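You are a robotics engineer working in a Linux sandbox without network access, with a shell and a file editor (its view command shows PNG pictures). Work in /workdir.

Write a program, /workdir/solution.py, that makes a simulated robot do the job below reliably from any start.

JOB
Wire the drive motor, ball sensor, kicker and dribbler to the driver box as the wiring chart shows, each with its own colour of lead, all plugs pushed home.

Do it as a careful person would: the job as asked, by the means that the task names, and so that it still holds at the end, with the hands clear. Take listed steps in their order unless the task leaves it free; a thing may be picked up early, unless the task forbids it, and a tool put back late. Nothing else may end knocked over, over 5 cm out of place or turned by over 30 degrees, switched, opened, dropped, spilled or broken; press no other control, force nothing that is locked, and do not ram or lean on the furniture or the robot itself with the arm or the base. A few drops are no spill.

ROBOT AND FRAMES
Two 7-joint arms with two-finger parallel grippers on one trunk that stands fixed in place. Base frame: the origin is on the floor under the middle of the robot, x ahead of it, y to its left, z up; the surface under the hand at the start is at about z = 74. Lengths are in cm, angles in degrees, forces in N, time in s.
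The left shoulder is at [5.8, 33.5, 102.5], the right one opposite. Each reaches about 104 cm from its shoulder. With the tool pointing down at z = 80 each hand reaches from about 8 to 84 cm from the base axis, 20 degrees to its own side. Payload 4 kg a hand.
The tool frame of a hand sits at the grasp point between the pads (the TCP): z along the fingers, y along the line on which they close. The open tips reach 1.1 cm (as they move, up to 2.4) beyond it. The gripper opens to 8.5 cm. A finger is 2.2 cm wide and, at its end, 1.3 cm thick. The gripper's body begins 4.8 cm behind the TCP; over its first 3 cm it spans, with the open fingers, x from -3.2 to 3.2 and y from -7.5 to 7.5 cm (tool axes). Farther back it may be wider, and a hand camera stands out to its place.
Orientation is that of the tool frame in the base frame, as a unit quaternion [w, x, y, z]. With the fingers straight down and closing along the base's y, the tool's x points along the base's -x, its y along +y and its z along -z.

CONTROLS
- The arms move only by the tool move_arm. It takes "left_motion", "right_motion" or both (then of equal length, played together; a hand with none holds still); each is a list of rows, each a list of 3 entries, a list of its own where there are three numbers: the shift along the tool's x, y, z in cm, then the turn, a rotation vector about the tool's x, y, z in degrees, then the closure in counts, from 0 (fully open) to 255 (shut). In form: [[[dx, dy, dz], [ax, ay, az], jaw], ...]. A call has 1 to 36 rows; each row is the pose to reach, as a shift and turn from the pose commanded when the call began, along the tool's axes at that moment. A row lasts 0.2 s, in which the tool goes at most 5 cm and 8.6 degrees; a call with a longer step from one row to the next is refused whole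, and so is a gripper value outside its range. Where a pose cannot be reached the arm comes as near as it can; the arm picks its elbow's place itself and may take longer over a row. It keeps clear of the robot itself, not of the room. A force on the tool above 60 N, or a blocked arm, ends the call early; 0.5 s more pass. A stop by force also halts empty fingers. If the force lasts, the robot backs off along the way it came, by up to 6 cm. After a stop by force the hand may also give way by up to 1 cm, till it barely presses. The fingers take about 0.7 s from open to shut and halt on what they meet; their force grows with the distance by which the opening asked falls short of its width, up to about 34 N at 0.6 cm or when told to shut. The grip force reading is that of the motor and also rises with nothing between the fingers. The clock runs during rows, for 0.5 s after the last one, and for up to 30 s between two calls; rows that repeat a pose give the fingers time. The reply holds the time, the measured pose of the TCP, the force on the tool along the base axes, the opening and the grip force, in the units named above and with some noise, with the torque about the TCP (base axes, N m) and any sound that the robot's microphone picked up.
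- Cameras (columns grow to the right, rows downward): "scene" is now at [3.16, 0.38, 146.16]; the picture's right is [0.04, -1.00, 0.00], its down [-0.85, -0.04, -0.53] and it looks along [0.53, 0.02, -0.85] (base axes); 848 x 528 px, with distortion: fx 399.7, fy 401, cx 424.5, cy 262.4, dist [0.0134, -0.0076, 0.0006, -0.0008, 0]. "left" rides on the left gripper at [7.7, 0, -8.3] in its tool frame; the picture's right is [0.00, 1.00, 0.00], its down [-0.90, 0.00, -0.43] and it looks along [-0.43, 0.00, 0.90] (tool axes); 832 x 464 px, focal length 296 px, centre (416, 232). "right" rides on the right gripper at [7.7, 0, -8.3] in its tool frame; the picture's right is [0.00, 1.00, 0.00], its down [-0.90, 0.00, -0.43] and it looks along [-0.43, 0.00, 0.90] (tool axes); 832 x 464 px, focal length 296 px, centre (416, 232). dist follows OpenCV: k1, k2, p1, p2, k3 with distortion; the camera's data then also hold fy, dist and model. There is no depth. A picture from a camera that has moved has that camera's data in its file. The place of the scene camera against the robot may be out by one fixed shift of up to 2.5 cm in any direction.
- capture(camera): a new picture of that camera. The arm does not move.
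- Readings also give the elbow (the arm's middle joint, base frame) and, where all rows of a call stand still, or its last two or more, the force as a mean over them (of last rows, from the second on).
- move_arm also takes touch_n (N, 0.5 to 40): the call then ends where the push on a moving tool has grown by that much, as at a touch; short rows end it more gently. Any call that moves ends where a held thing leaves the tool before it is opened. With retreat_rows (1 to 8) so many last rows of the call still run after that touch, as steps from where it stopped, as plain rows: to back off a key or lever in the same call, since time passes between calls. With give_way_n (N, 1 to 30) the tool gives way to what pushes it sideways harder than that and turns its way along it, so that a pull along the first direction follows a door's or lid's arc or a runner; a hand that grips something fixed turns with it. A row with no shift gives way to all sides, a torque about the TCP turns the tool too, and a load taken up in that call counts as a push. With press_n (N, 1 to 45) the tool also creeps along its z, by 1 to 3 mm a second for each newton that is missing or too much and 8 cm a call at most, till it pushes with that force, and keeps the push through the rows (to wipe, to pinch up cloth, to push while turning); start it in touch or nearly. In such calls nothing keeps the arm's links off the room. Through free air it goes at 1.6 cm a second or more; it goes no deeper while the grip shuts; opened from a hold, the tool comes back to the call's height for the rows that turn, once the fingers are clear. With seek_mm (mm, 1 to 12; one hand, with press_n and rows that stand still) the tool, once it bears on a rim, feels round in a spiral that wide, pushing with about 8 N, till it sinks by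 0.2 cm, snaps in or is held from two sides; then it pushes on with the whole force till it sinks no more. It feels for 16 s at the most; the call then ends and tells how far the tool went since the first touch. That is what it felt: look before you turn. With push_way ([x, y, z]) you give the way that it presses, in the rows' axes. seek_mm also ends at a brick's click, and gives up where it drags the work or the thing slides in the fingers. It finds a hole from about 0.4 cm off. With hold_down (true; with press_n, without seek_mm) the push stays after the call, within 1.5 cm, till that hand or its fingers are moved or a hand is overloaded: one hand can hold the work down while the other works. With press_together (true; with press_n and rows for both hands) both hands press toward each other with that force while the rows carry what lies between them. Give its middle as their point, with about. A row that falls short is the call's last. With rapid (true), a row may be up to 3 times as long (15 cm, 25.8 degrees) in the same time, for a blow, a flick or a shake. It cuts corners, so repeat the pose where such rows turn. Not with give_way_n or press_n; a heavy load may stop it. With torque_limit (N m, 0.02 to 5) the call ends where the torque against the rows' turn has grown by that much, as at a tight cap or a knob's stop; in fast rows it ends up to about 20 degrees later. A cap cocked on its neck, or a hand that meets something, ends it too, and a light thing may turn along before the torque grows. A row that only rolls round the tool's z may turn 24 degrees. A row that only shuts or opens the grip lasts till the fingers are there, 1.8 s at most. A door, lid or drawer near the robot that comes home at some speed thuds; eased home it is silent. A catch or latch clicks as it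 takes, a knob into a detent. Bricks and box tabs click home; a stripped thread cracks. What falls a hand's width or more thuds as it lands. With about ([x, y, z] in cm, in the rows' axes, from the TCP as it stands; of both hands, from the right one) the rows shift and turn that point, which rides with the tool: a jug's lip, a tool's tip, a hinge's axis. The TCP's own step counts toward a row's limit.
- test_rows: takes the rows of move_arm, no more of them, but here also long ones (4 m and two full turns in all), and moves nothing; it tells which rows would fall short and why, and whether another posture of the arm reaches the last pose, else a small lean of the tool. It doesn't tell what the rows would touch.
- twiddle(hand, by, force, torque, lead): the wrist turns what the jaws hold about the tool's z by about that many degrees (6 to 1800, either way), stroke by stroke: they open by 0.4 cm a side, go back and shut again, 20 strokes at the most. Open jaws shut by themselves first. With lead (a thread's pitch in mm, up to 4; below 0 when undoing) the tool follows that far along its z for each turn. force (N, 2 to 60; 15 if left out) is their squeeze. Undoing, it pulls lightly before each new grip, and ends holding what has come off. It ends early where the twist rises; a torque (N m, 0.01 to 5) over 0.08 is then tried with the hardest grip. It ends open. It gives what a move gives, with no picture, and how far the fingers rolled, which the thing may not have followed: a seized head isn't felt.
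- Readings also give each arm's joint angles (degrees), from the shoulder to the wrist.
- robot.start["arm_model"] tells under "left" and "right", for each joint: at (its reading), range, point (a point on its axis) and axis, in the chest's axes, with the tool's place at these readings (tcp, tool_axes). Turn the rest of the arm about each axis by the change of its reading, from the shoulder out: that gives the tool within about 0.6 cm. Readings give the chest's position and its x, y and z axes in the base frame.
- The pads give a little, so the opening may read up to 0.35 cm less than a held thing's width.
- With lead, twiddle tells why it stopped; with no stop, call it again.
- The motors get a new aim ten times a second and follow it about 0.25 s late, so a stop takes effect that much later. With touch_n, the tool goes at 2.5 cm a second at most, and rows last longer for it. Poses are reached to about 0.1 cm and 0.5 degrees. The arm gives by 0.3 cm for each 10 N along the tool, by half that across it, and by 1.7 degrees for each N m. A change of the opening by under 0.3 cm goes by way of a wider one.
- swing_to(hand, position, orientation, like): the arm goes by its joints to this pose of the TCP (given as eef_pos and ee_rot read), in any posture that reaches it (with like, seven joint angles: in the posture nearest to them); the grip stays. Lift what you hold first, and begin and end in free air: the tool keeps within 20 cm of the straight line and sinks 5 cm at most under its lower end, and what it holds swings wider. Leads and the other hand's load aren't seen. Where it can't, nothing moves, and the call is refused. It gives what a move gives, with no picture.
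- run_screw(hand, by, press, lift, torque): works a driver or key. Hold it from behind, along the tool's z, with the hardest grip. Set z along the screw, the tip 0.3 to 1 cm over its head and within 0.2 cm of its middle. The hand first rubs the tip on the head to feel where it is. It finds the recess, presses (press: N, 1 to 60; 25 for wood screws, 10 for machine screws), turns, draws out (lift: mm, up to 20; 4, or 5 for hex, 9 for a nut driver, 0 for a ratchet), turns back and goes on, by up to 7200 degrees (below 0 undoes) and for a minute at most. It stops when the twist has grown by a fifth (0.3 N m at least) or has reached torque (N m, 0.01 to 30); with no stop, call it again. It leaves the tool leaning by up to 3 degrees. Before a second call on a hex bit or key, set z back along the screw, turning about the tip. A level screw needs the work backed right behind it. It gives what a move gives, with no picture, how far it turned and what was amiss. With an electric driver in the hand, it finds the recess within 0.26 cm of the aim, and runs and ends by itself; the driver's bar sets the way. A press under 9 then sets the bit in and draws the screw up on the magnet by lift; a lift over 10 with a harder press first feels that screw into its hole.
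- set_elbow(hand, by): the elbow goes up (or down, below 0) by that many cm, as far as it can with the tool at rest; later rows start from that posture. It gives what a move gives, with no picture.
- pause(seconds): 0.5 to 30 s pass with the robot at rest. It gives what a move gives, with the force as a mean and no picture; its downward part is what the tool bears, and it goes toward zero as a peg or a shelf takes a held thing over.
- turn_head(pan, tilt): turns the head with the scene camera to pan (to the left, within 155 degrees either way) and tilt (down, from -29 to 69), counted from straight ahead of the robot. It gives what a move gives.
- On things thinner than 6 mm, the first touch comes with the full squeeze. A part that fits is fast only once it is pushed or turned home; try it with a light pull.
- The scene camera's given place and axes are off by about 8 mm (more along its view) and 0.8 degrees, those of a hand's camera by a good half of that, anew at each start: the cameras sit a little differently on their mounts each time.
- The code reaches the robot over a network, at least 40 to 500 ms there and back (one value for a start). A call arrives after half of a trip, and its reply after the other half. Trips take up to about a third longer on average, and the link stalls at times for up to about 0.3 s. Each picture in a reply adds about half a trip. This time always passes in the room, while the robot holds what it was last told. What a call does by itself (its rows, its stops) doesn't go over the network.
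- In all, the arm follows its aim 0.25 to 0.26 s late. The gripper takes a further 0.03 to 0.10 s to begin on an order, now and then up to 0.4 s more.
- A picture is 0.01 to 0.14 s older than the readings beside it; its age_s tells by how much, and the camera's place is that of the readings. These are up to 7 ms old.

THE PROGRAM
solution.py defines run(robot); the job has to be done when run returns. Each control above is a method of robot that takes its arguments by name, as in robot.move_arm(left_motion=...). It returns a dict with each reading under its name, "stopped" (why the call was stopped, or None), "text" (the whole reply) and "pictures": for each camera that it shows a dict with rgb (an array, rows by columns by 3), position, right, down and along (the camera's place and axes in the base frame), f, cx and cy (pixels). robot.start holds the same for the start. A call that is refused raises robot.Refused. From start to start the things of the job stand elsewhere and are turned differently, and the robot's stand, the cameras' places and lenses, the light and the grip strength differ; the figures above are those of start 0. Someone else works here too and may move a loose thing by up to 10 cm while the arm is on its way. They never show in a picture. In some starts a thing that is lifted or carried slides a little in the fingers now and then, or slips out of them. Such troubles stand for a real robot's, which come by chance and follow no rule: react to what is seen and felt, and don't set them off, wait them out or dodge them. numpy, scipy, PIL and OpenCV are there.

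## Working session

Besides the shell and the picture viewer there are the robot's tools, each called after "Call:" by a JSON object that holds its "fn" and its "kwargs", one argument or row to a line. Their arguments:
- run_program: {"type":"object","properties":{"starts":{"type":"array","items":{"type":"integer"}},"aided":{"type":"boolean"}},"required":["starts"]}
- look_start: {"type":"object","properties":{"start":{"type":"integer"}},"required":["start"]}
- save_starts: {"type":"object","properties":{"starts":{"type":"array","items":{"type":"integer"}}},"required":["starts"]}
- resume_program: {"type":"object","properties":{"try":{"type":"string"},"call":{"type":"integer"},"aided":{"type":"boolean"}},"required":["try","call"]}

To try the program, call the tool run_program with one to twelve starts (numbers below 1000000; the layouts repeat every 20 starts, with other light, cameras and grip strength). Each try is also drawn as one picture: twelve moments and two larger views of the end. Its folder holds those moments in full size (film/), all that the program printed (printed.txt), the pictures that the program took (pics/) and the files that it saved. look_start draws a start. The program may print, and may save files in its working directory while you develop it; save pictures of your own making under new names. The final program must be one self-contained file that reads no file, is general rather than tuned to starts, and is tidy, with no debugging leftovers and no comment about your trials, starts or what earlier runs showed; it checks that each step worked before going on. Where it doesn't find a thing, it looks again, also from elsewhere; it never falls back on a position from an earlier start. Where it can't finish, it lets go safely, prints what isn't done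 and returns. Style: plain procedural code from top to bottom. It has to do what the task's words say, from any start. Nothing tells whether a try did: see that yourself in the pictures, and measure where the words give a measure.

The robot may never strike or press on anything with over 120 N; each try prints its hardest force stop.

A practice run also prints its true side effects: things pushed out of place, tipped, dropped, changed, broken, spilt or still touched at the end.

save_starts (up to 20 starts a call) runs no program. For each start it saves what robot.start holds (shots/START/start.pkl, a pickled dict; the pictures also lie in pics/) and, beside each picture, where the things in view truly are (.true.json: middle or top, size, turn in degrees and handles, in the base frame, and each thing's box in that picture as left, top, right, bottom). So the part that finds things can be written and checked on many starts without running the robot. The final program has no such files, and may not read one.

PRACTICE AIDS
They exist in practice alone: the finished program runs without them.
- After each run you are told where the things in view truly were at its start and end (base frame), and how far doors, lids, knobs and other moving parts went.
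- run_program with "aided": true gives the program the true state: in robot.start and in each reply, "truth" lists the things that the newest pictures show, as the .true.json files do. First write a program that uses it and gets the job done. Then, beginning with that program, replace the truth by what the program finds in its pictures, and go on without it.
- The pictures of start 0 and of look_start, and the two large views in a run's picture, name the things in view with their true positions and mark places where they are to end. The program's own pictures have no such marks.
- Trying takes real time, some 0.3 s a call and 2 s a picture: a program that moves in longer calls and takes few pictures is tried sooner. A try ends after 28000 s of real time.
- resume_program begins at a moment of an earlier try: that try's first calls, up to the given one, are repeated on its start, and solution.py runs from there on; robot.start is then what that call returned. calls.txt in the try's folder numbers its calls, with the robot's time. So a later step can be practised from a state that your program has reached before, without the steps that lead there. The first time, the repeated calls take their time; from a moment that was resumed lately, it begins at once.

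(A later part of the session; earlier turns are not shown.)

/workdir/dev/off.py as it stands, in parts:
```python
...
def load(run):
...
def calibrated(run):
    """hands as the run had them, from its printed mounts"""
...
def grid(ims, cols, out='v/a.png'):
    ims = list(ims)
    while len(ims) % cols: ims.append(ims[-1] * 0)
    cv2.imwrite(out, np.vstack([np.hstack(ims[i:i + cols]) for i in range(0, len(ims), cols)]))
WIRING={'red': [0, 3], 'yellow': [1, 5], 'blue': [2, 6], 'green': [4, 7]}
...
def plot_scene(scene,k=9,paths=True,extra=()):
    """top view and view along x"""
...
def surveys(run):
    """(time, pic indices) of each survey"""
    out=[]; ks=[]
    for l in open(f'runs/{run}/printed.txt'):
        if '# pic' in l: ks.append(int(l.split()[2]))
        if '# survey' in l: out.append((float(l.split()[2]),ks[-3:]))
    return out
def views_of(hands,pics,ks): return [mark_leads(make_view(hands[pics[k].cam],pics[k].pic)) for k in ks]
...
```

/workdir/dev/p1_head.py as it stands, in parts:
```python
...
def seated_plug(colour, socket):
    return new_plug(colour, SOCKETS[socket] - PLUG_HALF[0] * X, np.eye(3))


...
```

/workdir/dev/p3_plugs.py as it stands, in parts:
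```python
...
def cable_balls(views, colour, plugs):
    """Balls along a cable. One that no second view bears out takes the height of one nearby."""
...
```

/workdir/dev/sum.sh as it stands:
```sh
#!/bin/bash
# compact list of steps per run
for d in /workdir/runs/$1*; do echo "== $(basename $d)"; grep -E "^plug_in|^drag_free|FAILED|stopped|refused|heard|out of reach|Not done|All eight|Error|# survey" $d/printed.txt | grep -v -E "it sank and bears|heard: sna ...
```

View /workdir/start0/pics/000_scene.png

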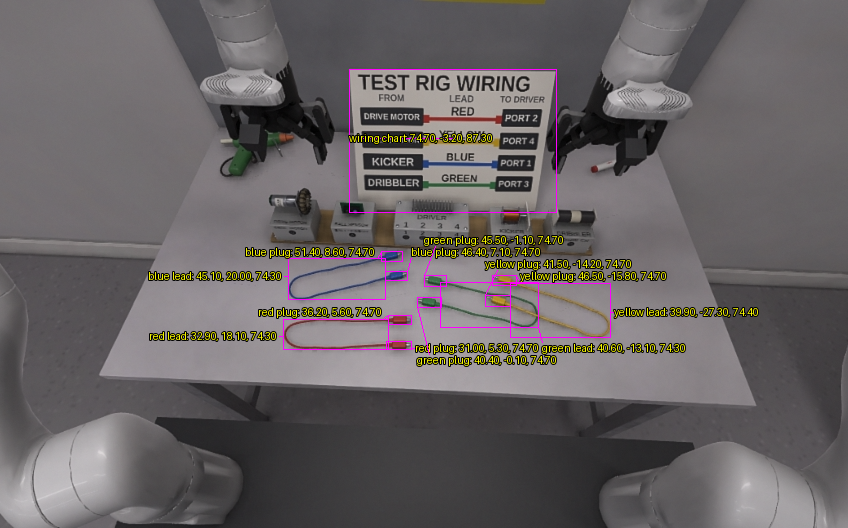

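```bash
cd /workdir; ls shots | head -30; ls shots/0 shots/0/pics; python3 -c "
import json
d=json.load(open('shots/0/pics/000_scene.true.json'))
for t in (d if isinstance(d,list) else d.get('things',d)): print(t)
"; dev/sum.sh 013
```

```text
0
1
10
11
12
13
14
15
16
17
18
19
2
3
4
5
6
7
8
9
shots/0:
pics
start.pkl

shots/0/pics:
000_left.json
000_left.png
000_left.true.json
000_right.json
000_right.png
000_right.true.json
000_scene.json
000_scene.png
000_scene.true.json
{'name': 'red lead', 'centre': [32.9, 18.1, 74.3], 'corners': [[31.1, 27.0, 74.2], [30.9, 7.5, 74.7], [36.1, 7.7, 74.7], [33.9, 27.4, 74.2]], 'top_z': 74.7, 'box': [283, 319, 388, 349]}
{'name': 'red plug', 'centre': [31.0, 5.3, 74.7], 'size': [1.4, 1.4, 4.8], 'yaw': 102.0, 'tilt': 90, 'foot_top_z': [74.0, 75.4], 'box': [386, 341, 411, 349]}
{'name': 'red plug', 'centre': [36.2, 5.6, 74.7], 'size': [1.4, 1.4, 4.8], 'yaw': 50.0, 'tilt': 90, 'foot_top_z': [74.0, 75.4], 'box': [388, 315, 411, 324]}
{'name': 'yellow lead', 'centre': [39.9, -27.3, 74.4], 'corners': [[35.2, -34.7, 74.2], [38.9, -36.1, 74.2], [45.8, -18.1, 74.7], [40.7, -16.5, 74.8]], 'top_z': 74.8, 'box': [510, 283, 610, 337]}
{'name': 'yellow plug', 'centre': [41.5, -14.2, 74.7], 'size': [1.4, 1.4, 5.2], 'yaw': -110.0, 'tilt': 88, 'foot_top_z': [74.0, 75.5], 'box': [485, 295, 510, 306]}
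{'name': 'yellow plug', 'centre': [46.5, -15.8, 74.7], 'size': [1.4, 1.4, 5.2], 'yaw': 178.0, 'tilt': 90, 'foot_top_z': [74.0, 75.4], 'box': [492, 275, 516, 285]}
{'name': 'blue lead', 'centre': [45.1, 20.0, 74.3], 'corners': [[40.6, 28.0, 74.2], [45.8, 9.2, 74.7], [50.7, 10.7, 74.7], [44.3, 28.9, 74.2]], 'top_z': 74.7, 'box': [288, 258, 385, 299]}
{'name': 'blue plug', 'centre': [46.4, 7.1, 74.7], 'size': [1.4, 1.4, 4.8], 'yaw': -179.0, 'tilt': 90, 'foot_top_z': [74.0, 75.4], 'box': [385, 271, 407, 280]}
{'name': 'blue plug', 'centre': [51.4, 8.6, 74.7], 'size': [1.4, 1.4, 4.8], 'yaw': 164.0, 'tilt': 90, 'foot_top_z': [74.0, 75.4], 'box': [381, 251, 402, 261]}
{'name': 'green lead', 'centre': [40.6, -13.1, 74.3], 'corners': [[36.8, -21.0, 74.2], [41.0, -21.8, 74.2], [45.1, -3.3, 74.7], [40.0, -2.2, 74.7]], 'top_z': 74.7, 'box': [440, 282, 538, 327]}
{'name': 'green plug', 'centre': [40.4, -0.1, 74.7], 'size': [1.4, 1.4, 4.8], 'yaw': 121.0, 'tilt': 90, 'foot_top_z': [74.0, 75.4], 'box': [417, 297, 441, 307]}
{'name': 'green plug', 'centre': [45.5, -1.1, 74.7], 'size': [1.4, 1.4, 4.8], 'yaw': 90.0, 'tilt': 90, 'foot_top_z': [74.0, 75.4], 'box': [424, 275, 446, 286]}
{'name': 'wiring chart', 'centre': [74.7, -3.2, 87.3], 'size': [42.0, 19.3, 26.5], 'yaw': -88.0, 'tilt': 0, 'foot_top_z': [74.0, 100.5], 'box': [349, 69, 556, 212]}
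== 013_start0
 refused 36 swing_to it found no way there; nothing moved @134 blue right 6 @200 blue right 2 @257 green right 7 @331 green right 4 @391 red left 0 @473 red left 3 @531 DRAG yellow left STOP262:t @586 yellow left 5 FAILED @680 yellow left 1 @745 yellow left 5 @808 All eight plugs are home. 
== 013_start1
 62 right out of reach, approached as far as the arm can: row 5 (row 5: joint 6 at its end (1 is at the shoulder); short by 3.5 cm and 3.0 degrees) @131 yellow right 5 FAILED 104 right out of reach, approached as far as the arm can: row 5 (row 5: joint 6 at its end (1 is at the shoulder); short by 3.4 cm and 3.0 degrees) @231 yellow right 5 FAILED 146 right out of reach, approached as far as the arm can: row 4 (row 4: joint 5, 6 at its end (1 is at the shoulder); short by 1.1 cm and 1.0 degrees) @330 yellow right 5 FAILED 188 right out of reach, approached as far as the arm can: row 5 (row 5: joint 6 at its end (1 is at the shoulder); short by 3.4 cm and 3.0 degrees) @429 blue right 6 218 right out of reach, approached as far as the arm can: row 5 (row 5: joint 6 at its end (1 is at the shoulder); short by 3.5 cm and 3.0 degrees) @498 blue right 2 STOP236:t 244 right out of reach, approached as far as the arm can: row 4 (row 4: joint 6 at its end (1 is at the shoulder); short by 1.5 cm and 1.0 degrees) @556 yellow right 5 FAILED 286 right out of reach, approached as far as the arm can: row 5 (row 5: joint 6 at its end (1 is at the shoulder); short by 3.3 cm and 3.0 degrees) @644 yellow right 5 FAILED 329 right out of reach, approached as far as the arm can: row 5 (row 5: joint 6 at its end (1 is at the shoulder); short by 3.2 cm and 3.0 degrees) @746 green right 7 361 right out of reach, approached as far as the arm can: row 5 (row 5: joint 6 at its end (1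 is at the shoulder); short by 3.3 cm and 3.0 degrees) @822 yellow right 5 FAILED 403 right out of reach, approached as far as the arm can: row 4 (row 4: joint 6 at its end (1 is at the shoulder); short by 1.5 cm and 1.0 degrees) @922 DRAG yellow right 423 right out of reach, approached as far as the arm can: row 5 (row 5: joint 6 at its end (1 is at the shoulder); short by 3.6 cm and 3.0 degrees) @972 DRAG yellow right STOP436:t 446 right out of reach, approached as far as the arm can: row 5 (row 5: joint 6 at its end (1 is at the shoulder); short by 3.5 cm and 3.0 degrees) @1022 yellow right 5 FAILED 487 right out of reach, approached as far as the arm can: row 5 (row 5: joint 6 at its end (1 is at the shoulder); short by 3.4 cm and 3.0 degrees) @1114 DRAG yellow right STOP498:t 508 right out of reach, approached as far as the arm can: row 5 (row 5: joint 6 at its end (1 is at the shoulder); short by 3.2 cm and 3.0 degrees) @1163 yellow right 5 547 right out of reach, approached as far as the arm can: row 5 (row 5: joint 6 at its end (1 is at the shoulder); short by 3.3 cm and 3.0 degrees) @1241 yellow right 1 FAILED 586 right out of reach, approached as far as the arm can: row 4 (row 4: joint 6 at its end (1 is at the shoulder); short by 1.4 cm and 1.0 degrees) @1332 yellow right 1 619 right out of reach, approached as far as the arm can: row 3 (row 3: joint 4 at its end (1 is at the shoulder); short by 0.0 cm and 0.0 degrees) FAILED 629 right out of reach, approached as far as the arm can: row 4 (row 4: joint 6 at its end (1 is at the shoulder); short by 1.7 cm and 1.0 degrees) @1423 yellow right 1 660 right out of reach, approached as far as the arm can: row 3 (row 3: joint 4 at its end (1 is at the shoulder); short by 0.0 cm and 0.0 degrees) FAILED 670 right out of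 reach, approached as far as the arm can: row 4 (row 4: joint 6 at its end (1 is at the shoulder); short by 1.8 cm and 1.0 degrees) @1505 yellow right 1 FAILED 713 right out of reach, approached as far as the arm can: row 4 (row 4: joint 6 at its end (1 is at the shoulder); short by 1.8 cm and 2.0 degrees) @1605 yellow right 1 FAILED 756 right out of reach, approached as far as the arm can: row 4 (row 4: joint 6 at its end (1 is at the shoulder); short by 1.4 cm and 1.0 degrees) @1702 green right 4 785 right out of reach, approached as far as the arm can: row 5 (row 5: joint 6 at its end (1 is at the shoulder); short by 3.5 cm and 3.0 degrees) @1769 DRAG yellow right 807 right out of reach, approached as far as the arm can: row 4 (row 4: joint 6 at its end (1 is at the shoulder); short by 1.6 cm and 1.0 degrees) @1821 yellow right 1 FAILED 849 right out of reach, approached as far as the arm can: row 4 (row 4: joint 6 at its end (1 is at the shoulder); short by 1.8 cm and 1.0 degrees) @1911 DRAG yellow right 872 right out of reach, approached as far as the arm can: row 4 (row 4: joint 6 at its end (1 is at the shoulder); short by 1.7 cm and 1.0 degrees) @1961 yellow right 1 FAILED 916 right out of reach, approached as far as the arm can: row 4 (row 4: joint 6 at its end (1 is at the shoulder); short by 1.6 cm and 1.0 degrees) @2070 yellow right 1 FAILED 957 right out of reach, approached as far as the arm can: row 4 (row 4: joint 6 at its end (1 is at the shoulder); short by 1.5 cm and 1.0 degrees) @2185 DRAG yellow right STOP969:t 979 right out of reach, approached as far as the arm can: row 4 (row 4: joint 6 at its end (1 is at the shoulder); short by 1.4 cm and 1.0 degrees) @2233 yellow right 1 FAILED 1022 right out of reach, approached as far as the arm can: row 4 (row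 4: joint 6 at its end (1 is at the shoulder); short by 1.6 cm and 1.0 degrees) @2321 yellow right 1 STOP1059:t FAILED 1065 right out of reach, approached as far as the arm can: row 4 (row 4: joint 6 at its end (1 is at the shoulder); short by 1.7 cm and 1.0 degrees) @2405 yellow right 1 1096 right out of reach, approached as far as the arm can: row 3 (row 3: joint 4 at its end (1 is at the shoulder); short by 0.0 cm and 0.0 degrees) FAILED 1106 right out of reach, approached as far as the arm can: row 4 (row 4: joint 6 at its end (1 is at the shoulder); short by 1.7 cm and 2.0 degrees) @2503 DRAG yellow right STOP1117:t Not done: too many attempts. 
== 013_start3
 61 right out of reach, approached as far as the arm can: row 5 (row 5: joint 5, 6 at its end (1 is at the shoulder); short by 2.6 cm and 2.0 degrees) @144 blue right 2 89 right out of reach, approached as far as the arm can: row 5 (row 5: joint 5, 6 at its end (1 is at the shoulder); short by 2.7 cm and 2.0 degrees) @201 blue right 6 116 right out of reach, approached as far as the arm can: row 5 (row 5: joint 6 at its end (1 is at the shoulder); short by 2.3 cm and 2.0 degrees) @257 yellow right 1 FAILED 160 right out of reach, approached as far as the arm can: row 5 (row 5: joint 6 at its end (1 is at the shoulder); short by 2.6 cm and 2.0 degrees) @370 green right 7 STOP177:t STOP180:t FAILED 186 right out of reach, approached as far as the arm can: row 5 (row 5: joint 6 at its end (1 is at the shoulder); short by 2.2 cm and 2.0 degrees) @436 green right 4 216 right out of reach, approached as far as the arm can: row 5 (row 5: joint 6 at its end (1 is at the shoulder); short by 2.2 cm and 2.0 degrees) @504 green right 7 FAILED 228 right out of reach, approached as far as the arm can: row 5 (row 5: joint 6 at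 its end (1 is at the shoulder); short by 1.8 cm and 2.0 degrees) @534 green right 7 FAILED 240 right out of reach, approached as far as the arm can: row 5 (row 5: joint 6 at its end (1 is at the shoulder); short by 2.4 cm and 2.0 degrees) @561 green right 7 FAILED 252 right out of reach, approached as far as the arm can: row 5 (row 5: joint 5, 6 at its end (1 is at the shoulder); short by 1.8 cm and 2.0 degrees) @590 DRAG red right 276 right out of reach, approached as far as the arm can: row 5 (row 5: joint 6 at its end (1 is at the shoulder); short by 2.7 cm and 2.0 degrees) @647 DRAG green right STOP290:t FAILED 294 heard: pop 297 right out of reach, approached as far as the arm can: row 5 (row 5: joint 5, 6 at its end (1 is at the shoulder); short by 1.8 cm and 2.0 degrees) @695 DRAG blue right 319 right out of reach, approached as far as the arm can: row 5 (row 5: joint 6 at its end (1 is at the shoulder); short by 2.2 cm and 2.0 degrees) @744 green right 7 347 right out of reach, approached as far as the arm can: row 5 (row 5: joint 6 at its end (1 is at the shoulder); short by 2.3 cm and 2.0 degrees) @804 blue right 6 376 right out of reach, approached as far as the arm can: row 5 (row 5: joint 6 at its end (1 is at the shoulder); short by 2.2 cm and 2.0 degrees) @863 DRAG yellow right 396 right out of reach, approached as far as the arm can: row 5 (row 5: joint 6 at its end (1 is at the shoulder); short by 3.2 cm and 3.0 degrees) @911 yellow right 1 FAILED 436 right out of reach, approached as far as the arm can: row 5 (row 5: joint 5, 6 at its end (1 is at the shoulder); short by 2.6 cm and 2.0 degrees) @1022 red right 0 461 right out of reach, approached as far as the arm can: row 4 (row 4: joint 4 at its end (1 is at the shoulder); short by 0.8 cm and 0.0 degrees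) 463 right out of reach, approached as far as the arm can: row 2 (row 2: joint 4 at its end (1 is at the shoulder); short by 2.3 cm and 0.0 degrees) 467 right out of reach, approached as far as the arm can: row 5 (row 5: joint 6 at its end (1 is at the shoulder); short by 2.6 cm and 2.0 degrees) @1090 yellow right 1 FAILED 511 right out of reach, approached as far as the arm can: row 5 (row 5: joint 5, 6 at its end (1 is at the shoulder); short by 2.6 cm and 2.0 degrees) @1202 yellow right 1 538 right out of reach, approached as far as the arm can: row 5 (row 5: joint 5, 6 at its end (1 is at the shoulder); short by 2.7 cm and 2.0 degrees) @1260 blue right 2 559 right out of reach, approached as far as the arm can: row 5 (row 5: joint 6 at its end (1 is at the shoulder); short by 2.6 cm and 2.0 degrees) @1312 DRAG yellow right 580 right out of reach, approached as far as the arm can: row 5 (row 5: joint 5, 6 at its end (1 is at the shoulder); short by 2.7 cm and 2.0 degrees) @1357 yellow right 5 619 right out of reach, approached as far as the arm can: row 5 (row 5: joint 6 at its end (1 is at the shoulder); short by 2.3 cm and 2.0 degrees) @1436 DRAG red right 641 right out of reach, approached as far as the arm can: row 5 (row 5: joint 5, 6 at its end (1 is at the shoulder); short by 2.7 cm and 2.0 degrees) @1487 red right 3 670 right out of reach, approached as far as the arm can: row 5 (row 5: joint 6 at its end (1 is at the shoulder); short by 2.6 cm and 2.0 degrees) @1546 All eight plugs are home. 
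== 013_start5
 62 right out of reach, approached as far as the arm can: row 5 (row 5: joint 6 at its end (1 is at the shoulder); short by 3.4 cm and 3.0 degrees) @129 green right 7 94 right out of reach, approached as far as the arm can: row 5 (row 5: joint 6 at its end (1 is at the shoulder); short by 3.5 cm and 3.0 degrees) @199 DRAG yellow right STOP105:t 118 right out of reach, approached as far as the arm can: row 5 (row 5: joint 6 at its end (1 is at the shoulder); short by 3.6 cm and 3.0 degrees) @255 green right 4 FAILED 130 right out of reach, approached as far as the arm can: row 5 (row 5: joint 6 at its end (1 is at the shoulder); short by 3.6 cm and 3.0 degrees) @285 yellow right 5 159 right out of reach, approached as far as the arm can: row 5 (row 5: joint 6 at its end (1 is at the shoulder); short by 3.7 cm and 3.0 degrees) @352 DRAG blue left STOP181:t 191 left out of reach, approached as far as the arm can: row 1 @431 blue left 6 225 left out of reach, approached as far as the arm can: row 1 @509 blue left 2 259 left out of reach, approached as far as the arm can: row 1 @586 yellow left 1 FAILED 307 left out of reach, approached as far as the arm can: row 1 @706 green right 4 344 right out of reach, approached as far as the arm can: row 5 (row 5: joint 6 at its end (1 is at the shoulder); short by 3.3 cm and 3.0 degrees) @780 DRAG red right 351 right out of reach, approached as far as the arm can: row 1 361 right out of reach, approached as far as the arm can: row 6 (row 6: joint 5, 7 at its end (1 is at the shoulder); short by 2.6 cm and 1.0 degrees) FAILED 370 right out of reach, approached as far as the arm can: row 3 (row 3: joint 6 at its end (1 is at the shoulder); short by 1.4 cm and 1.0 degrees) @837 DRAG yellow right FAILED 387 right out of reach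, approached as far as the arm can: row 5 (row 5: joint 6 at its end (1 is at the shoulder); short by 3.3 cm and 3.0 degrees) @874 DRAG red left @938 DRAG red left FAILED @974 Not done: no loose plug can be taken. 
== 013_start6
 @129 yellow right 5 @197 yellow right 1 @257 green right 4 @328 DRAG red right 170 right out of reach, approached as far as the arm can: row 8 (row 8: joint 5, 7 at its end (1 is at the shoulder); short by 0.8 cm and 7.0 degrees) FAILED @360 DRAG blue right FAILED @403 red left 0 @481 red right 3 refused 245 swing_to it found no way there; nothing moved refused 248 swing_to it found no way there; nothing moved @583 DRAG blue right @631 DRAG blue left @692 blue left 2 @753 DRAG blue right @814 DRAG green right FAILED @851 DRAG green right FAILED @887 DRAG green right 437 right out of reach, approached as far as the arm can: row 1 @934 DRAG green right @978 DRAG green right 483 right out of reach, approached as far as the arm can: row 7 (row 7: joint 6, 7 at its end (1 is at the shoulder); short by 1.8 cm and 7.0 degrees) FAILED @1002 DRAG blue right @1057 blue right 6 FAILED @1105 blue right 6 FAILED @1132 DRAG blue right @1179 green right 7 @1251 DRAG blue right @1306 blue right 6 @1372 All eight plugs are home. 
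== 013_start9
 62 right out of reach, approached as far as the arm can: row 1 @157 green right 4 93 right out of reach, approached as far as the arm can: row 1 @235 green right 7 125 right out of reach, approached as far as the arm can: row 1 @311 yellow right 5 156 right out of reach, approached as far as the arm can: row 5 (row 5: joint 6 at its end (1 is at the shoulder); short by 0.6 cm and 1.0 degrees) @381 red left 0 STOP173:t @474 DRAG blue left STOP208:t @548 blue left 2 @622 blue left 6 @697 DRAG red right 296 right out of reach, approached as far as the arm can: row 1 @777 DRAG red right 324 right out of reach, approached as far as the arm can: row 1 327 right out of reach, approached as far as the arm can: row 1 (row 1: joint 5, 7 at its end (1 is at the shoulder); short by 1.1 cm and 1.0 degrees) 334 right out of reach, approached as far as the arm can: row 1 (row 1: joint 5, 7 at its end (1 is at the shoulder); short by 1.9 cm and 1.0 degrees) FAILED @843 DRAG red right 351 right out of reach, approached as far as the arm can: row 1 360 right out of reach, approached as far as the arm can: row 4 (row 4: joint 5, 7 at its end (1 is at the shoulder); short by 2.8 cm and 1.0 degrees) FAILED 370 right out of reach, approached as far as the arm can: row 1 @905 DRAG red right 394 right out of reach, approached as far as the arm can: row 1 @964 DRAG red right STOP408:t 411 right out of reach, approached as far as the arm can: row 4 (row 4: joint 4 at its end (1 is at the shoulder); short by 1.3 cm and 0.0 degrees) 414 right out of reach, approached as far as the arm can: row 3 (row 3: joint 4 at its end (1 is at the shoulder); short by 0.8 cm and 0.0 degrees) 415 right out of reach, approached as far as the arm can: row 2 (row 2: joint 4 at its end (1 is at the shoulder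); short by 1.9 cm and 0.0 degrees) 420 right out of reach, approached as far as the arm can: row 1 @1027 DRAG red left 439 left out of reach, approached as far as the arm can: row 7 (row 7: joint 4 at its end (1 is at the shoulder); short by 0.4 cm and 0.0 degrees) FAILED @1090 DRAG red left STOP463:t @1157 red left 3 @1246 DRAG yellow left 516 left out of reach, approached as far as the arm can: row 1 519 left out of reach, approached as far as the arm can: row 2 (row 2: joint 5, 7 at its end (1 is at the shoulder); short by 0.5 cm and 3.0 degrees) 520 left out of reach, approached as far as the arm can: row 3 (row 3: joint 5, 7 at its end (1 is at the shoulder); short by 0.9 cm and 1.0 degrees) FAILED @1285 DRAG yellow left 534 left out of reach, approached as far as the arm can: row 9 (row 9: joint 5, 7 at its end (1 is at the shoulder); short by 1.6 cm and 6.0 degrees) FAILED @1312 DRAG yellow left @1371 yellow left 1 @1439 All eight plugs are home. 
```

```bash
cd /workdir; cat > /tmp/m20.py <<'E'
import cv2, numpy as np, json
ims=[]
for s in range(20):
    im=cv2.imread(f'shots/{s}/pics/000_scene.png')[60:440,40:808]
    im=cv2.resize(im,(480,238),interpolation=cv2.INTER_AREA); cv2.putText(im,str(s),(5,20),0,.7,(255,0,255),2); ims.append(im)
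    names=set()
    for c in ('scene','left','right'):
        d=json.load(open(f'shots/{s}/pics/000_{c}.true.json'))
        for t in d:
            if 'lead' not in t['name'] and 'plug' not in t['name']: names.add((t['name'],tuple(t['centre'])))
    print(s,names)
cv2.imwrite('v/a.png',np.vstack([np.hstack(ims[i:i+4]) for i in range(0,20,4)]))
E
python3 /tmp/m20.py
```

```text
Traceback (most recent call last):
  File "/tmp/m20.py", line 10, in <module>
    if 'lead' not in t['name'] and 'plug' not in t['name']: names.add((t['name'],tuple(t['centre'])))
                     ~^^^^^^^^
TypeError: string indices must be integers, not 'str'
```

View /workdir/v/a.png

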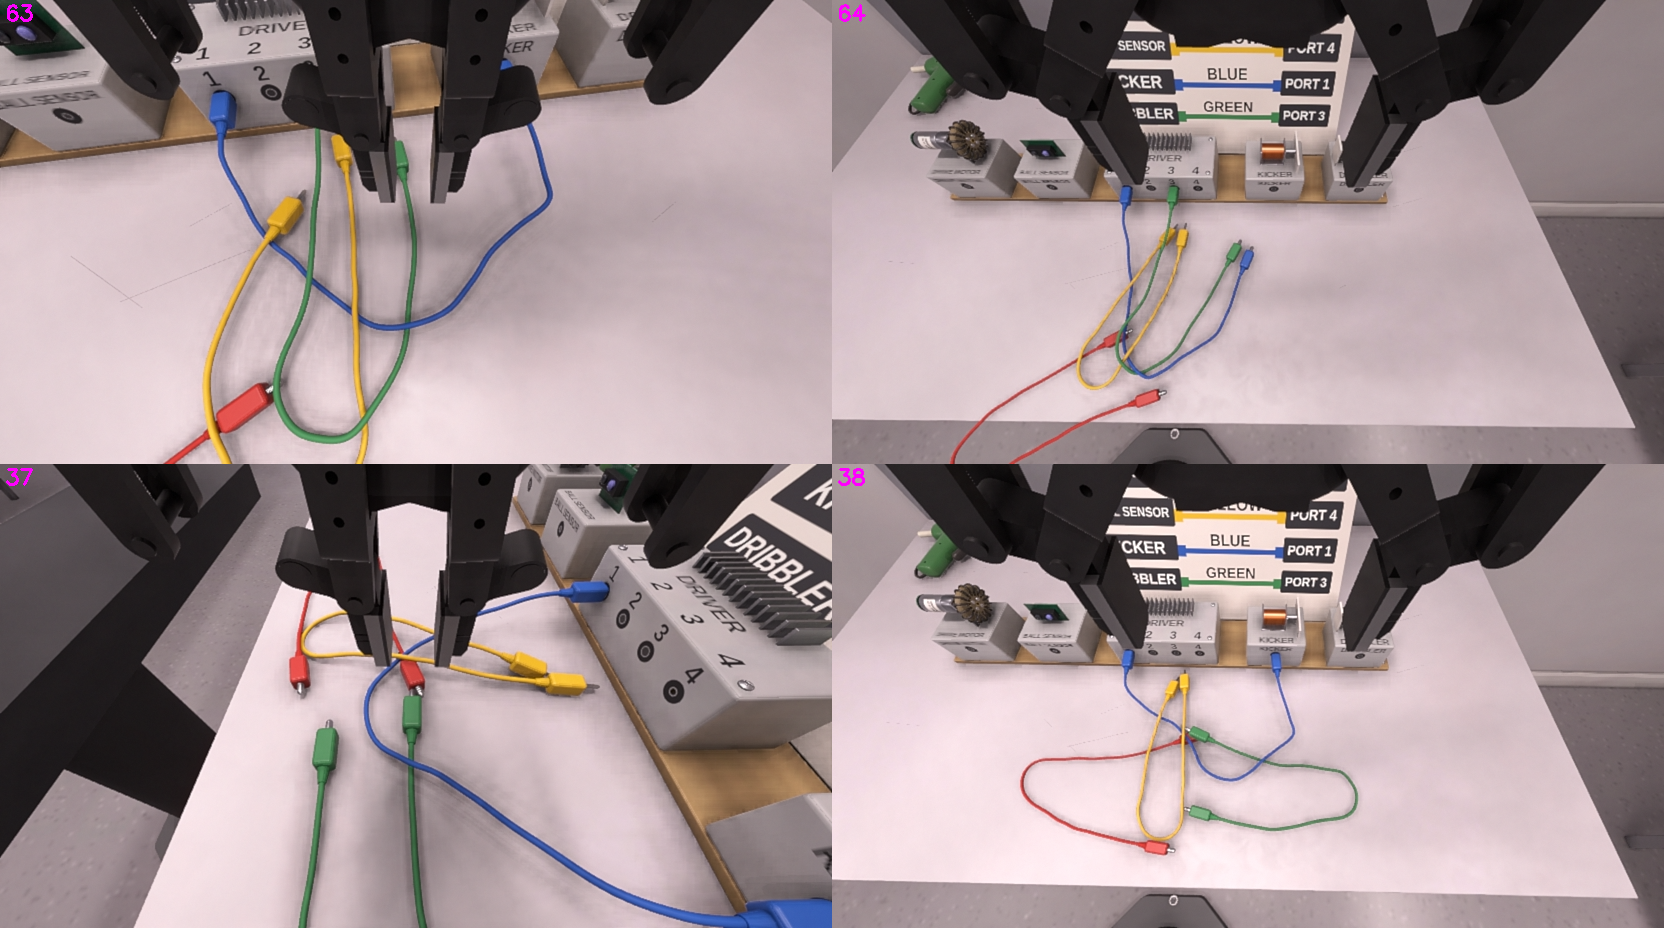

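```bash
cd /workdir; sed -i "s/for t in d:/for t in (d if isinstance(d,list) else d['things']):/" /tmp/m20.py; python3 /tmp/m20.py
```

```text
0 {('wiring chart', (74.7, -3.2, 87.3))}
1 set()
2 {('wiring chart', (72.6, -0.7, 87.3))}
3 set()
4 {('wiring chart', (71.7, -8.5, 87.3))}
5 {('wiring chart', (79.0, 13.2, 87.3))}
6 {('wiring chart', (72.5, 4.3, 87.3))}
7 set()
8 {('wiring chart', (74.5, 2.8, 87.3))}
9 {('wiring chart', (80.8, 12.7, 87.3))}
10 set()
11 set()
12 {('wiring chart', (77.3, -10.0, 87.3))}
13 {('wiring chart', (71.4, 6.5, 87.3))}
14 {('wiring chart', (74.3, -22.3, 87.3))}
15 {('wiring chart', (79.6, -10.1, 87.3))}
16 {('wiring chart', (72.4, 4.4, 87.3))}
17 {('wiring chart', (75.8, 12.5, 87.3))}
18 set()
19 {('wiring chart', (80.4, 8.2, 87.3))}
```

View /workdir/v/a.png

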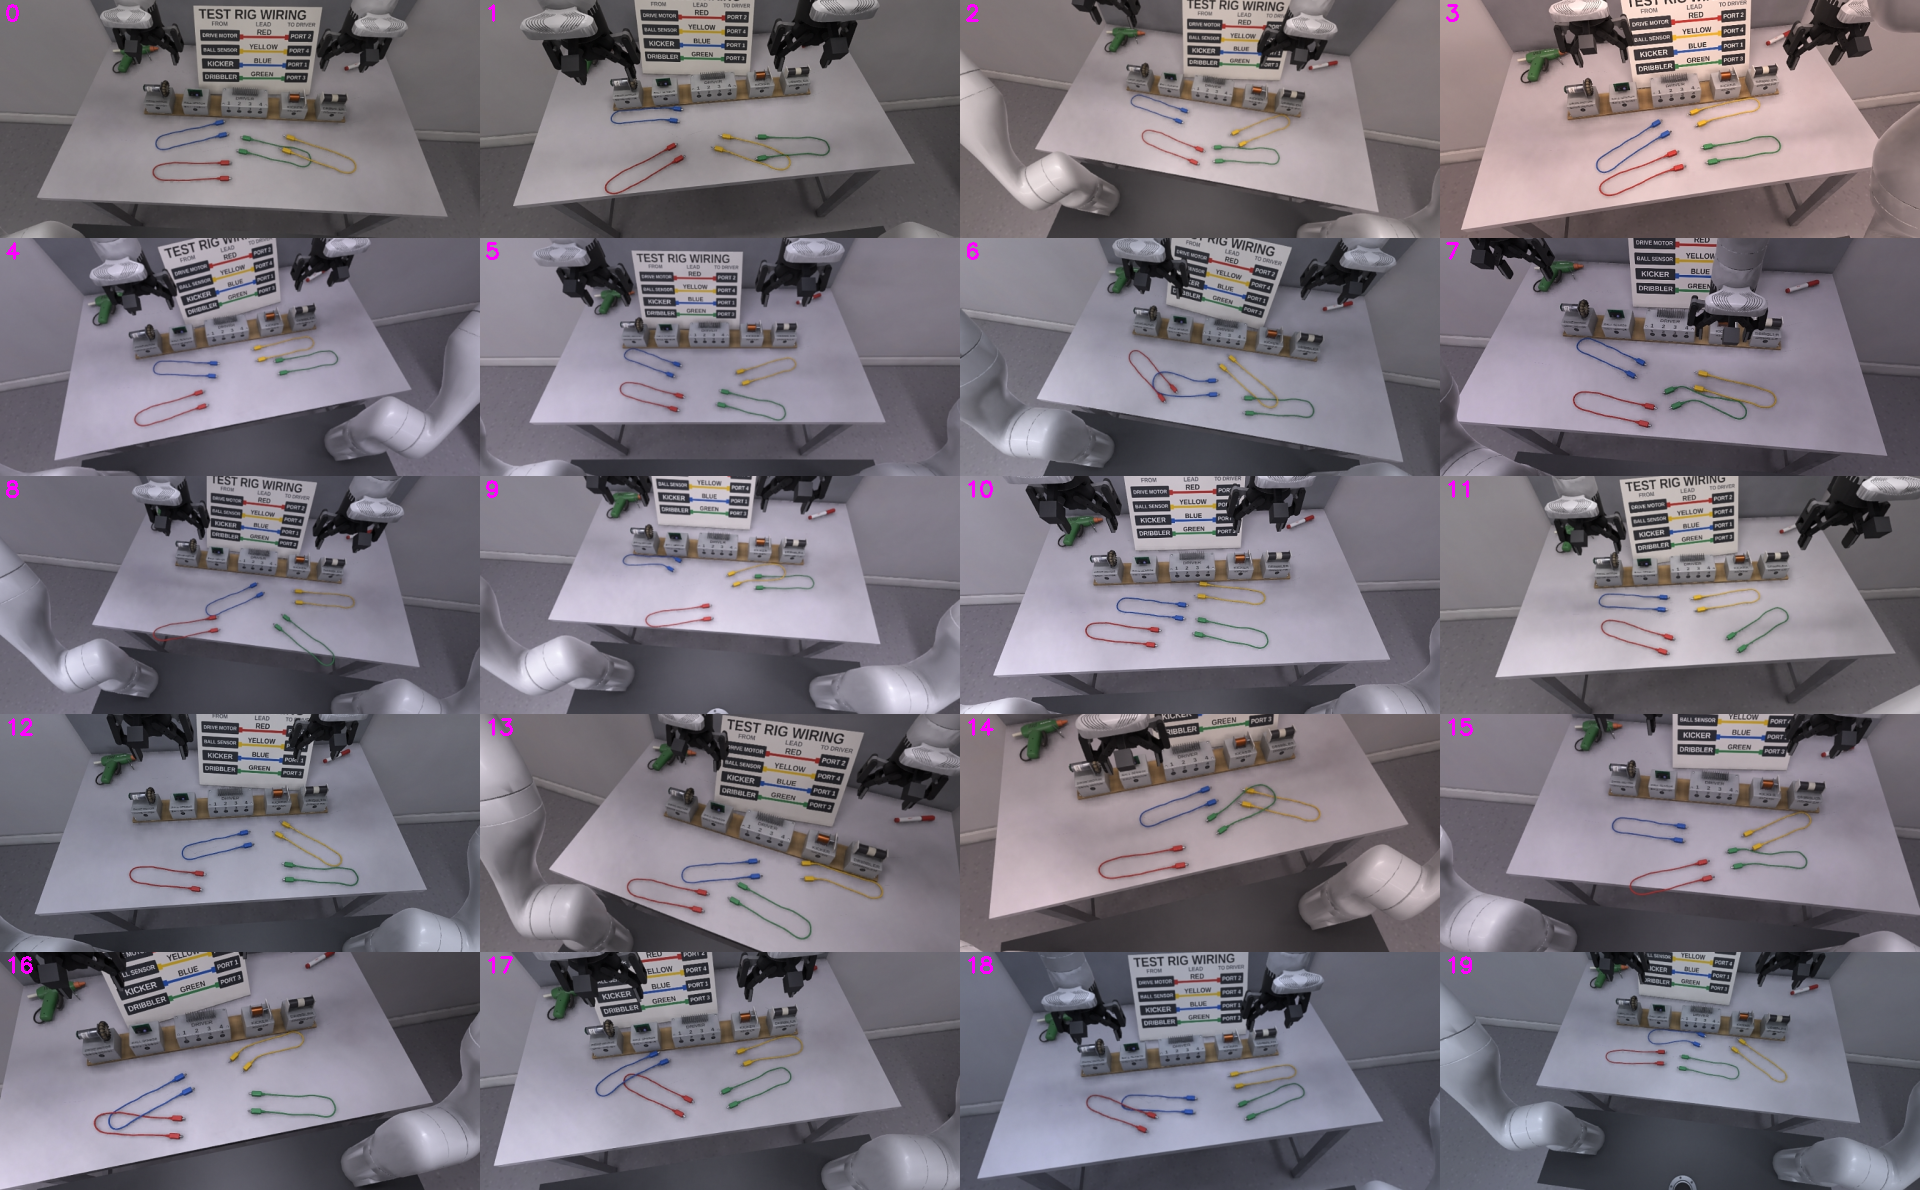

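```bash
cd /workdir; cat > /tmp/t20.py <<'E'
exec(open('/workdir/dev/off.py').read())
import pickle
out=[]
for run in ['013_start0','013_start3','013_start5','013_start6','013_start9','013_start1']:
    hands,log,pics=calibrated(run)
    sv=surveys(run)
    # which survey first has each lead complete: from printed
    done=set(); k=0
    for l in open(f'runs/{run}/printed.txt'):
        if '# survey' in l:
            import re
            seats={int(x) for x in re.findall(r'(\d):',l)}
            for c,s in WIRING.items():
                if set(s)<=seats and c not in done:
                    done.add(c)
                    views=views_of(hands,pics,sv[k][1])
                    plugs=[seated_plug(c,x) for x in s]
                    for p in plugs: p.quality=1
                    out.append((run,c,cable_balls(views,c,plugs)))
            k+=1
pickle.dump(out,open('/tmp/loops.pkl','wb'))
ims=[]
for c in WIRING:
    sc=SimpleNamespace(cables={c:np.vstack([b for r,cc,b in out if cc==c])},seats={s:seated_plug(c,s) for s in WIRING[c]},loose=[])
    im=plot_scene(sc)
    for x in (-10,-20,-30): cv2.line(im,(0,(2-x)*9),(810,(2-x)*9),(200,200,200))
    for y in range(-40,41,10): cv2.line(im,((45-y)*9,0),((45-y)*9,324),(200,200,200))
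    ims.append(im)
grid(ims,2)
E
time python3 /tmp/t20.py
```

```text
real	0m25.000s
user	0m25.344s
sys	0m1.158s
```

View /workdir/v/a.png

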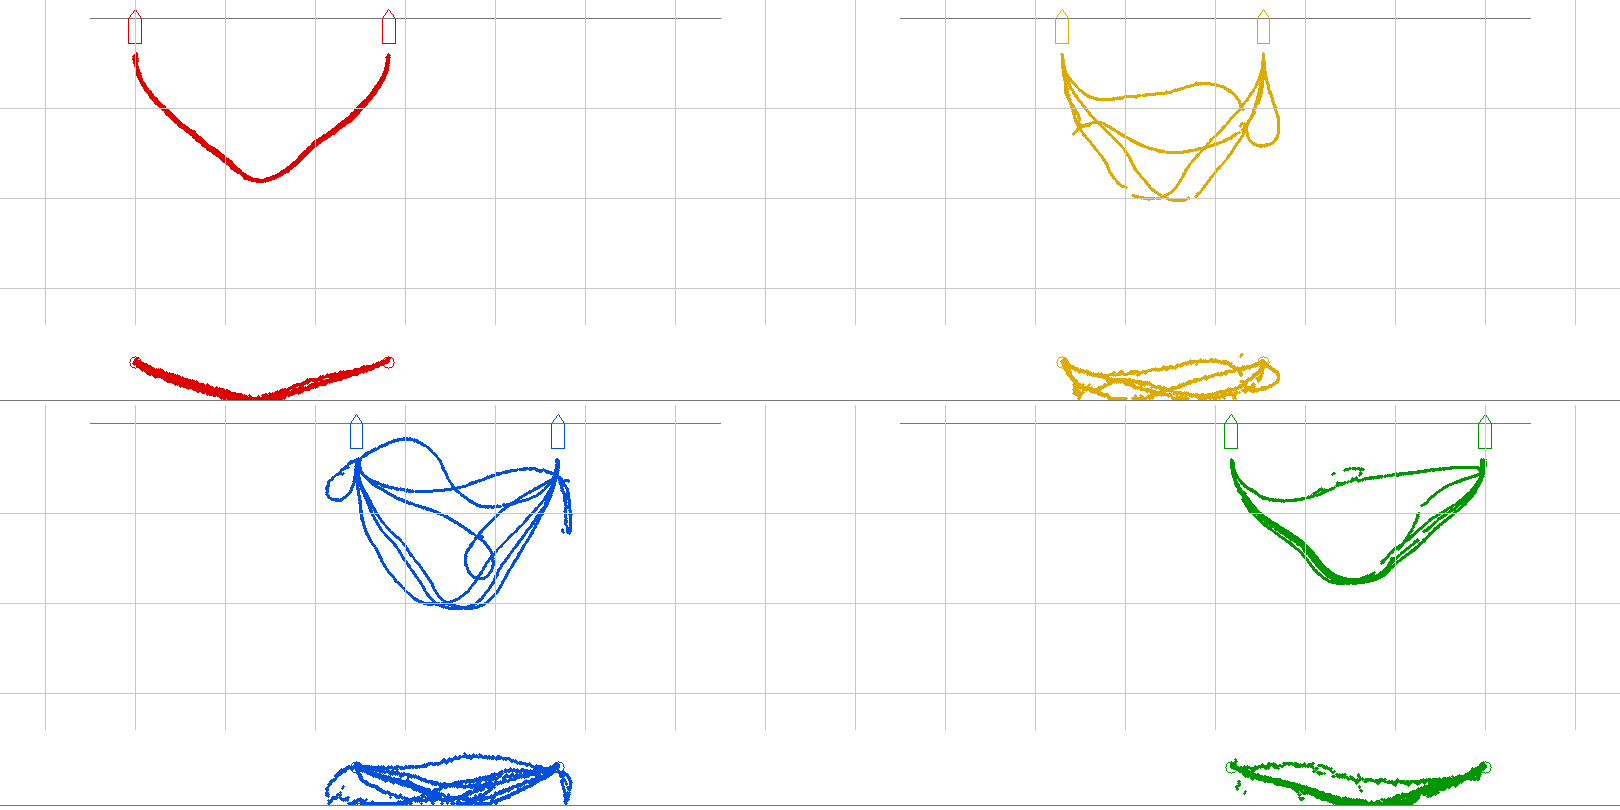

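```bash
cd /workdir; cat > /tmp/t21.py <<'E'
import re,glob,numpy as np
for run in sorted(glob.glob('runs/01[13]_*')):
    print(run)
    L=open(run+'/printed.txt').read().split('# survey')[1:]
    def plugs(b): return [(m[0],np.array(eval(m[1])),eval(m[2])[0]) for m in re.findall(r'\n      (\w+) (\[.*?\]) ypr (\[.*?\])',b)]
    for a,b in zip(L,L[1:]):
        m=re.search(r'\n(plug_in|drag_free) (\w+) with the (\w+) hand (\S+) (.*)',a)
        if not m: continue
        c=m[2]; pa=[p for p in plugs(a) if p[0]==c]; pb=[p for p in plugs(b) if p[0]==c]
        f=lambda ps:' '.join('(%.0f,%.0f,%.0f %.0f°)'%(*p[1],p[2]) for p in ps)
        st=re.search(r'# step \w+ \S+ (\[.*?\])',a)
        if len(pa)==2 and 'FAILED' not in a:
            k=int(np.argmin([np.linalg.norm(p[1]-eval(st[1])) for p in pa])) if st else 0
            ln=re.search(r"'length': ([\d.]+)",a)
            print('  ',a.split()[0],m[1],c,m[4],m[5] if m[1]=='drag_free' else '',ln[1] if ln else '','taken',f([pa[k]]),'mate',f([pa[1-k]]),'->',f(pb))
E
python3 /tmp/t21.py
```

```text
runs/011_start0
runs/011_start2
runs/011_start4
runs/011_start5
runs/011_start6
runs/011_start7
runs/013_start0
   134.8 plug_in blue 6   taken (-8,7,1 -73°) mate (-3,9,1 -72°) -> (-2,7,1 16°)
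   257.8 plug_in green 7   taken (-8,-1,1 79°) mate (-14,-0,1 80°) -> (-14,-6,1 61°)
   391.4 plug_in red 0   taken (-16,0,1 -74°) mate (-19,-2,1 -62°) -> (-19,-0,1 -85°)
   531.9 drag_free yellow None [-28. -26.  -0.] 8.63 taken (-13,-14,1 70°) mate (-8,-16,1 72°) -> (-8,-16,1 56°) (-26,-18,1 99°)
   680.0 plug_in yellow 1   taken (-8,-12,1 5°) mate (-28,-16,1 151°) -> (-28,-15,1 -141°)
runs/013_start1
   429.0 plug_in blue 6   taken (-7,15,1 -105°) mate (-2,13,1 -105°) -> (-6,12,1 38°)
   746.3 plug_in green 7   taken (-17,-14,1 84°) mate (-21,-11,1 82°) -> (-21,-11,1 82°)
   922.0 drag_free yellow None [-12.  -6.   0.] 4.39 taken (-8,0,1 29°) mate (-12,5,1 48°) -> (-12,5,1 48°) (-8,-3,1 33°)
   972.1 drag_free yellow None [-16.  -6.   0.] 4.52 taken (-8,-3,1 33°) mate (-12,5,1 48°) -> (-14,3,1 42°) (-12,-3,1 38°)
   1114.2 drag_free yellow None [-18.  -6.   0.] 7.62 taken (-8,-4,1 13°) mate (-13,5,1 48°) -> (-12,-4,1 22°) (-14,3,1 38°)
   1163.7 plug_in yellow 5   taken (-12,-4,1 22°) mate (-14,3,1 38°) -> (-12,6,1 42°)
runs/013_start3
   144.8 plug_in blue 2   taken (-6,8,1 -62°) mate (-11,5,1 -67°) -> (-9,1,1 -36°)
   436.7 plug_in green 4   taken (-23,-7,1 76°) mate (-12,-6,2 68°) -> (-5,-7,1 7°)
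   590.1 drag_free red None [-26.  12.   0.] 8.32 taken (-12,-5,1 -70°) mate (-27,-2,1 -98°) -> (-28,-1,1 -74°) (-22,4,1 -63°)
   863.4 drag_free yellow None [-20.  14.   0.] 9.71 taken (-6,-1,1 -20°) mate (-6,-3,1 2°) -> (-10,9,1 -16°) (-8,-2,1 -11°)
   1022.7 plug_in red 0   taken (-20,5,1 -52°) mate (-28,-1,1 -70°) -> (-27,-0,1 -110°)
   1202.9 plug_in yellow 1   taken (-9,10,1 -35°) mate (-12,2,1 -66°) -> (-12,2,1 -66°)
runs/013_start5
   129.8 plug_in green 7   taken (-20,-6,1 76°) mate (-25,-5,1 76°) -> (-25,-5,1 92°)
   199.3 drag_free yellow None [-22. -24.  -0.] 4.4 taken (-11,-12,1 110°) mate (-16,-14,1 110°) -> (-25,-21,1 150°) (-16,-15,1 97°)
   285.2 plug_in yellow 5   taken (-16,-15,1 97°) mate (-25,-21,1 150°) -> (-25,-21,1 150°)
   352.6 drag_free blue None [-22.   4.   0.] 6.7 taken (-8,13,1 -114°) mate (-13,15,1 -114°) -> (-24,-0,1 -124°) (-20,5,1 -86°)
   431.7 plug_in blue 6   taken (-24,-0,1 -124°) mate (-20,5,1 -86°) -> (-31,-4,1 -167°)
   874.9 drag_free red None [-32.  44.   0.] 16.11 taken (-26,15,1 -94°) mate (-29,17,1 -116°) -> (-28,29,1 -71°) (-30,27,1 -91°)
runs/013_start6
   129.1 plug_in yellow 5   taken (-5,-4,1 55°) mate (-9,-1,1 54°) -> (-9,-1,1 48°)
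   257.6 plug_in green 4   taken (-26,-11,1 168°) mate (-23,4,1 149°) -> (-22,5,1 144°)
   403.0 plug_in red 0   taken (-20,15,1 -129°) mate (-24,18,1 -128°) -> (-24,19,1 -87°)
   583.1 drag_free blue None [-16.  22.   0.] 5.53 taken (-12,12,1 -97°) mate (-17,8,1 -87°) -> (-15,15,1 -92°) (-17,8,1 -88°)
   631.5 drag_free blue None [-18.  44.   0.] 16.48 taken (-15,15,1 -92°) mate (-17,8,1 -88°) -> (-12,29,1 -36°) (-13,15,1 -64°)
   692.9 plug_in blue 2   taken (-12,29,1 -36°) mate (-13,15,1 -64°) -> (-12,13,1 -25°)
runs/013_start9
   157.8 plug_in green 4   taken (-12,-18,1 96°) mate (-7,-17,1 95°) -> (-3,-18,1 5°)
   311.5 plug_in yellow 5   taken (-7,-6,1 98°) mate (-13,-11,1 101°) -> (-14,-8,1 63°)
   381.3 plug_in red 0   taken (-22,3,1 -78°) mate (-27,2,1 -78°) -> (-26,2,1 -98°)
   474.3 drag_free blue None [-22.  32.   0.] 14.83 taken (-6,19,1 -118°) mate (-2,16,1 -118°) -> (-11,20,1 -73°) (-5,19,1 -68°)
   548.2 plug_in blue 2   taken (-5,19,1 -68°) mate (-11,20,1 -73°) -> (-5,12,1 3°)
```

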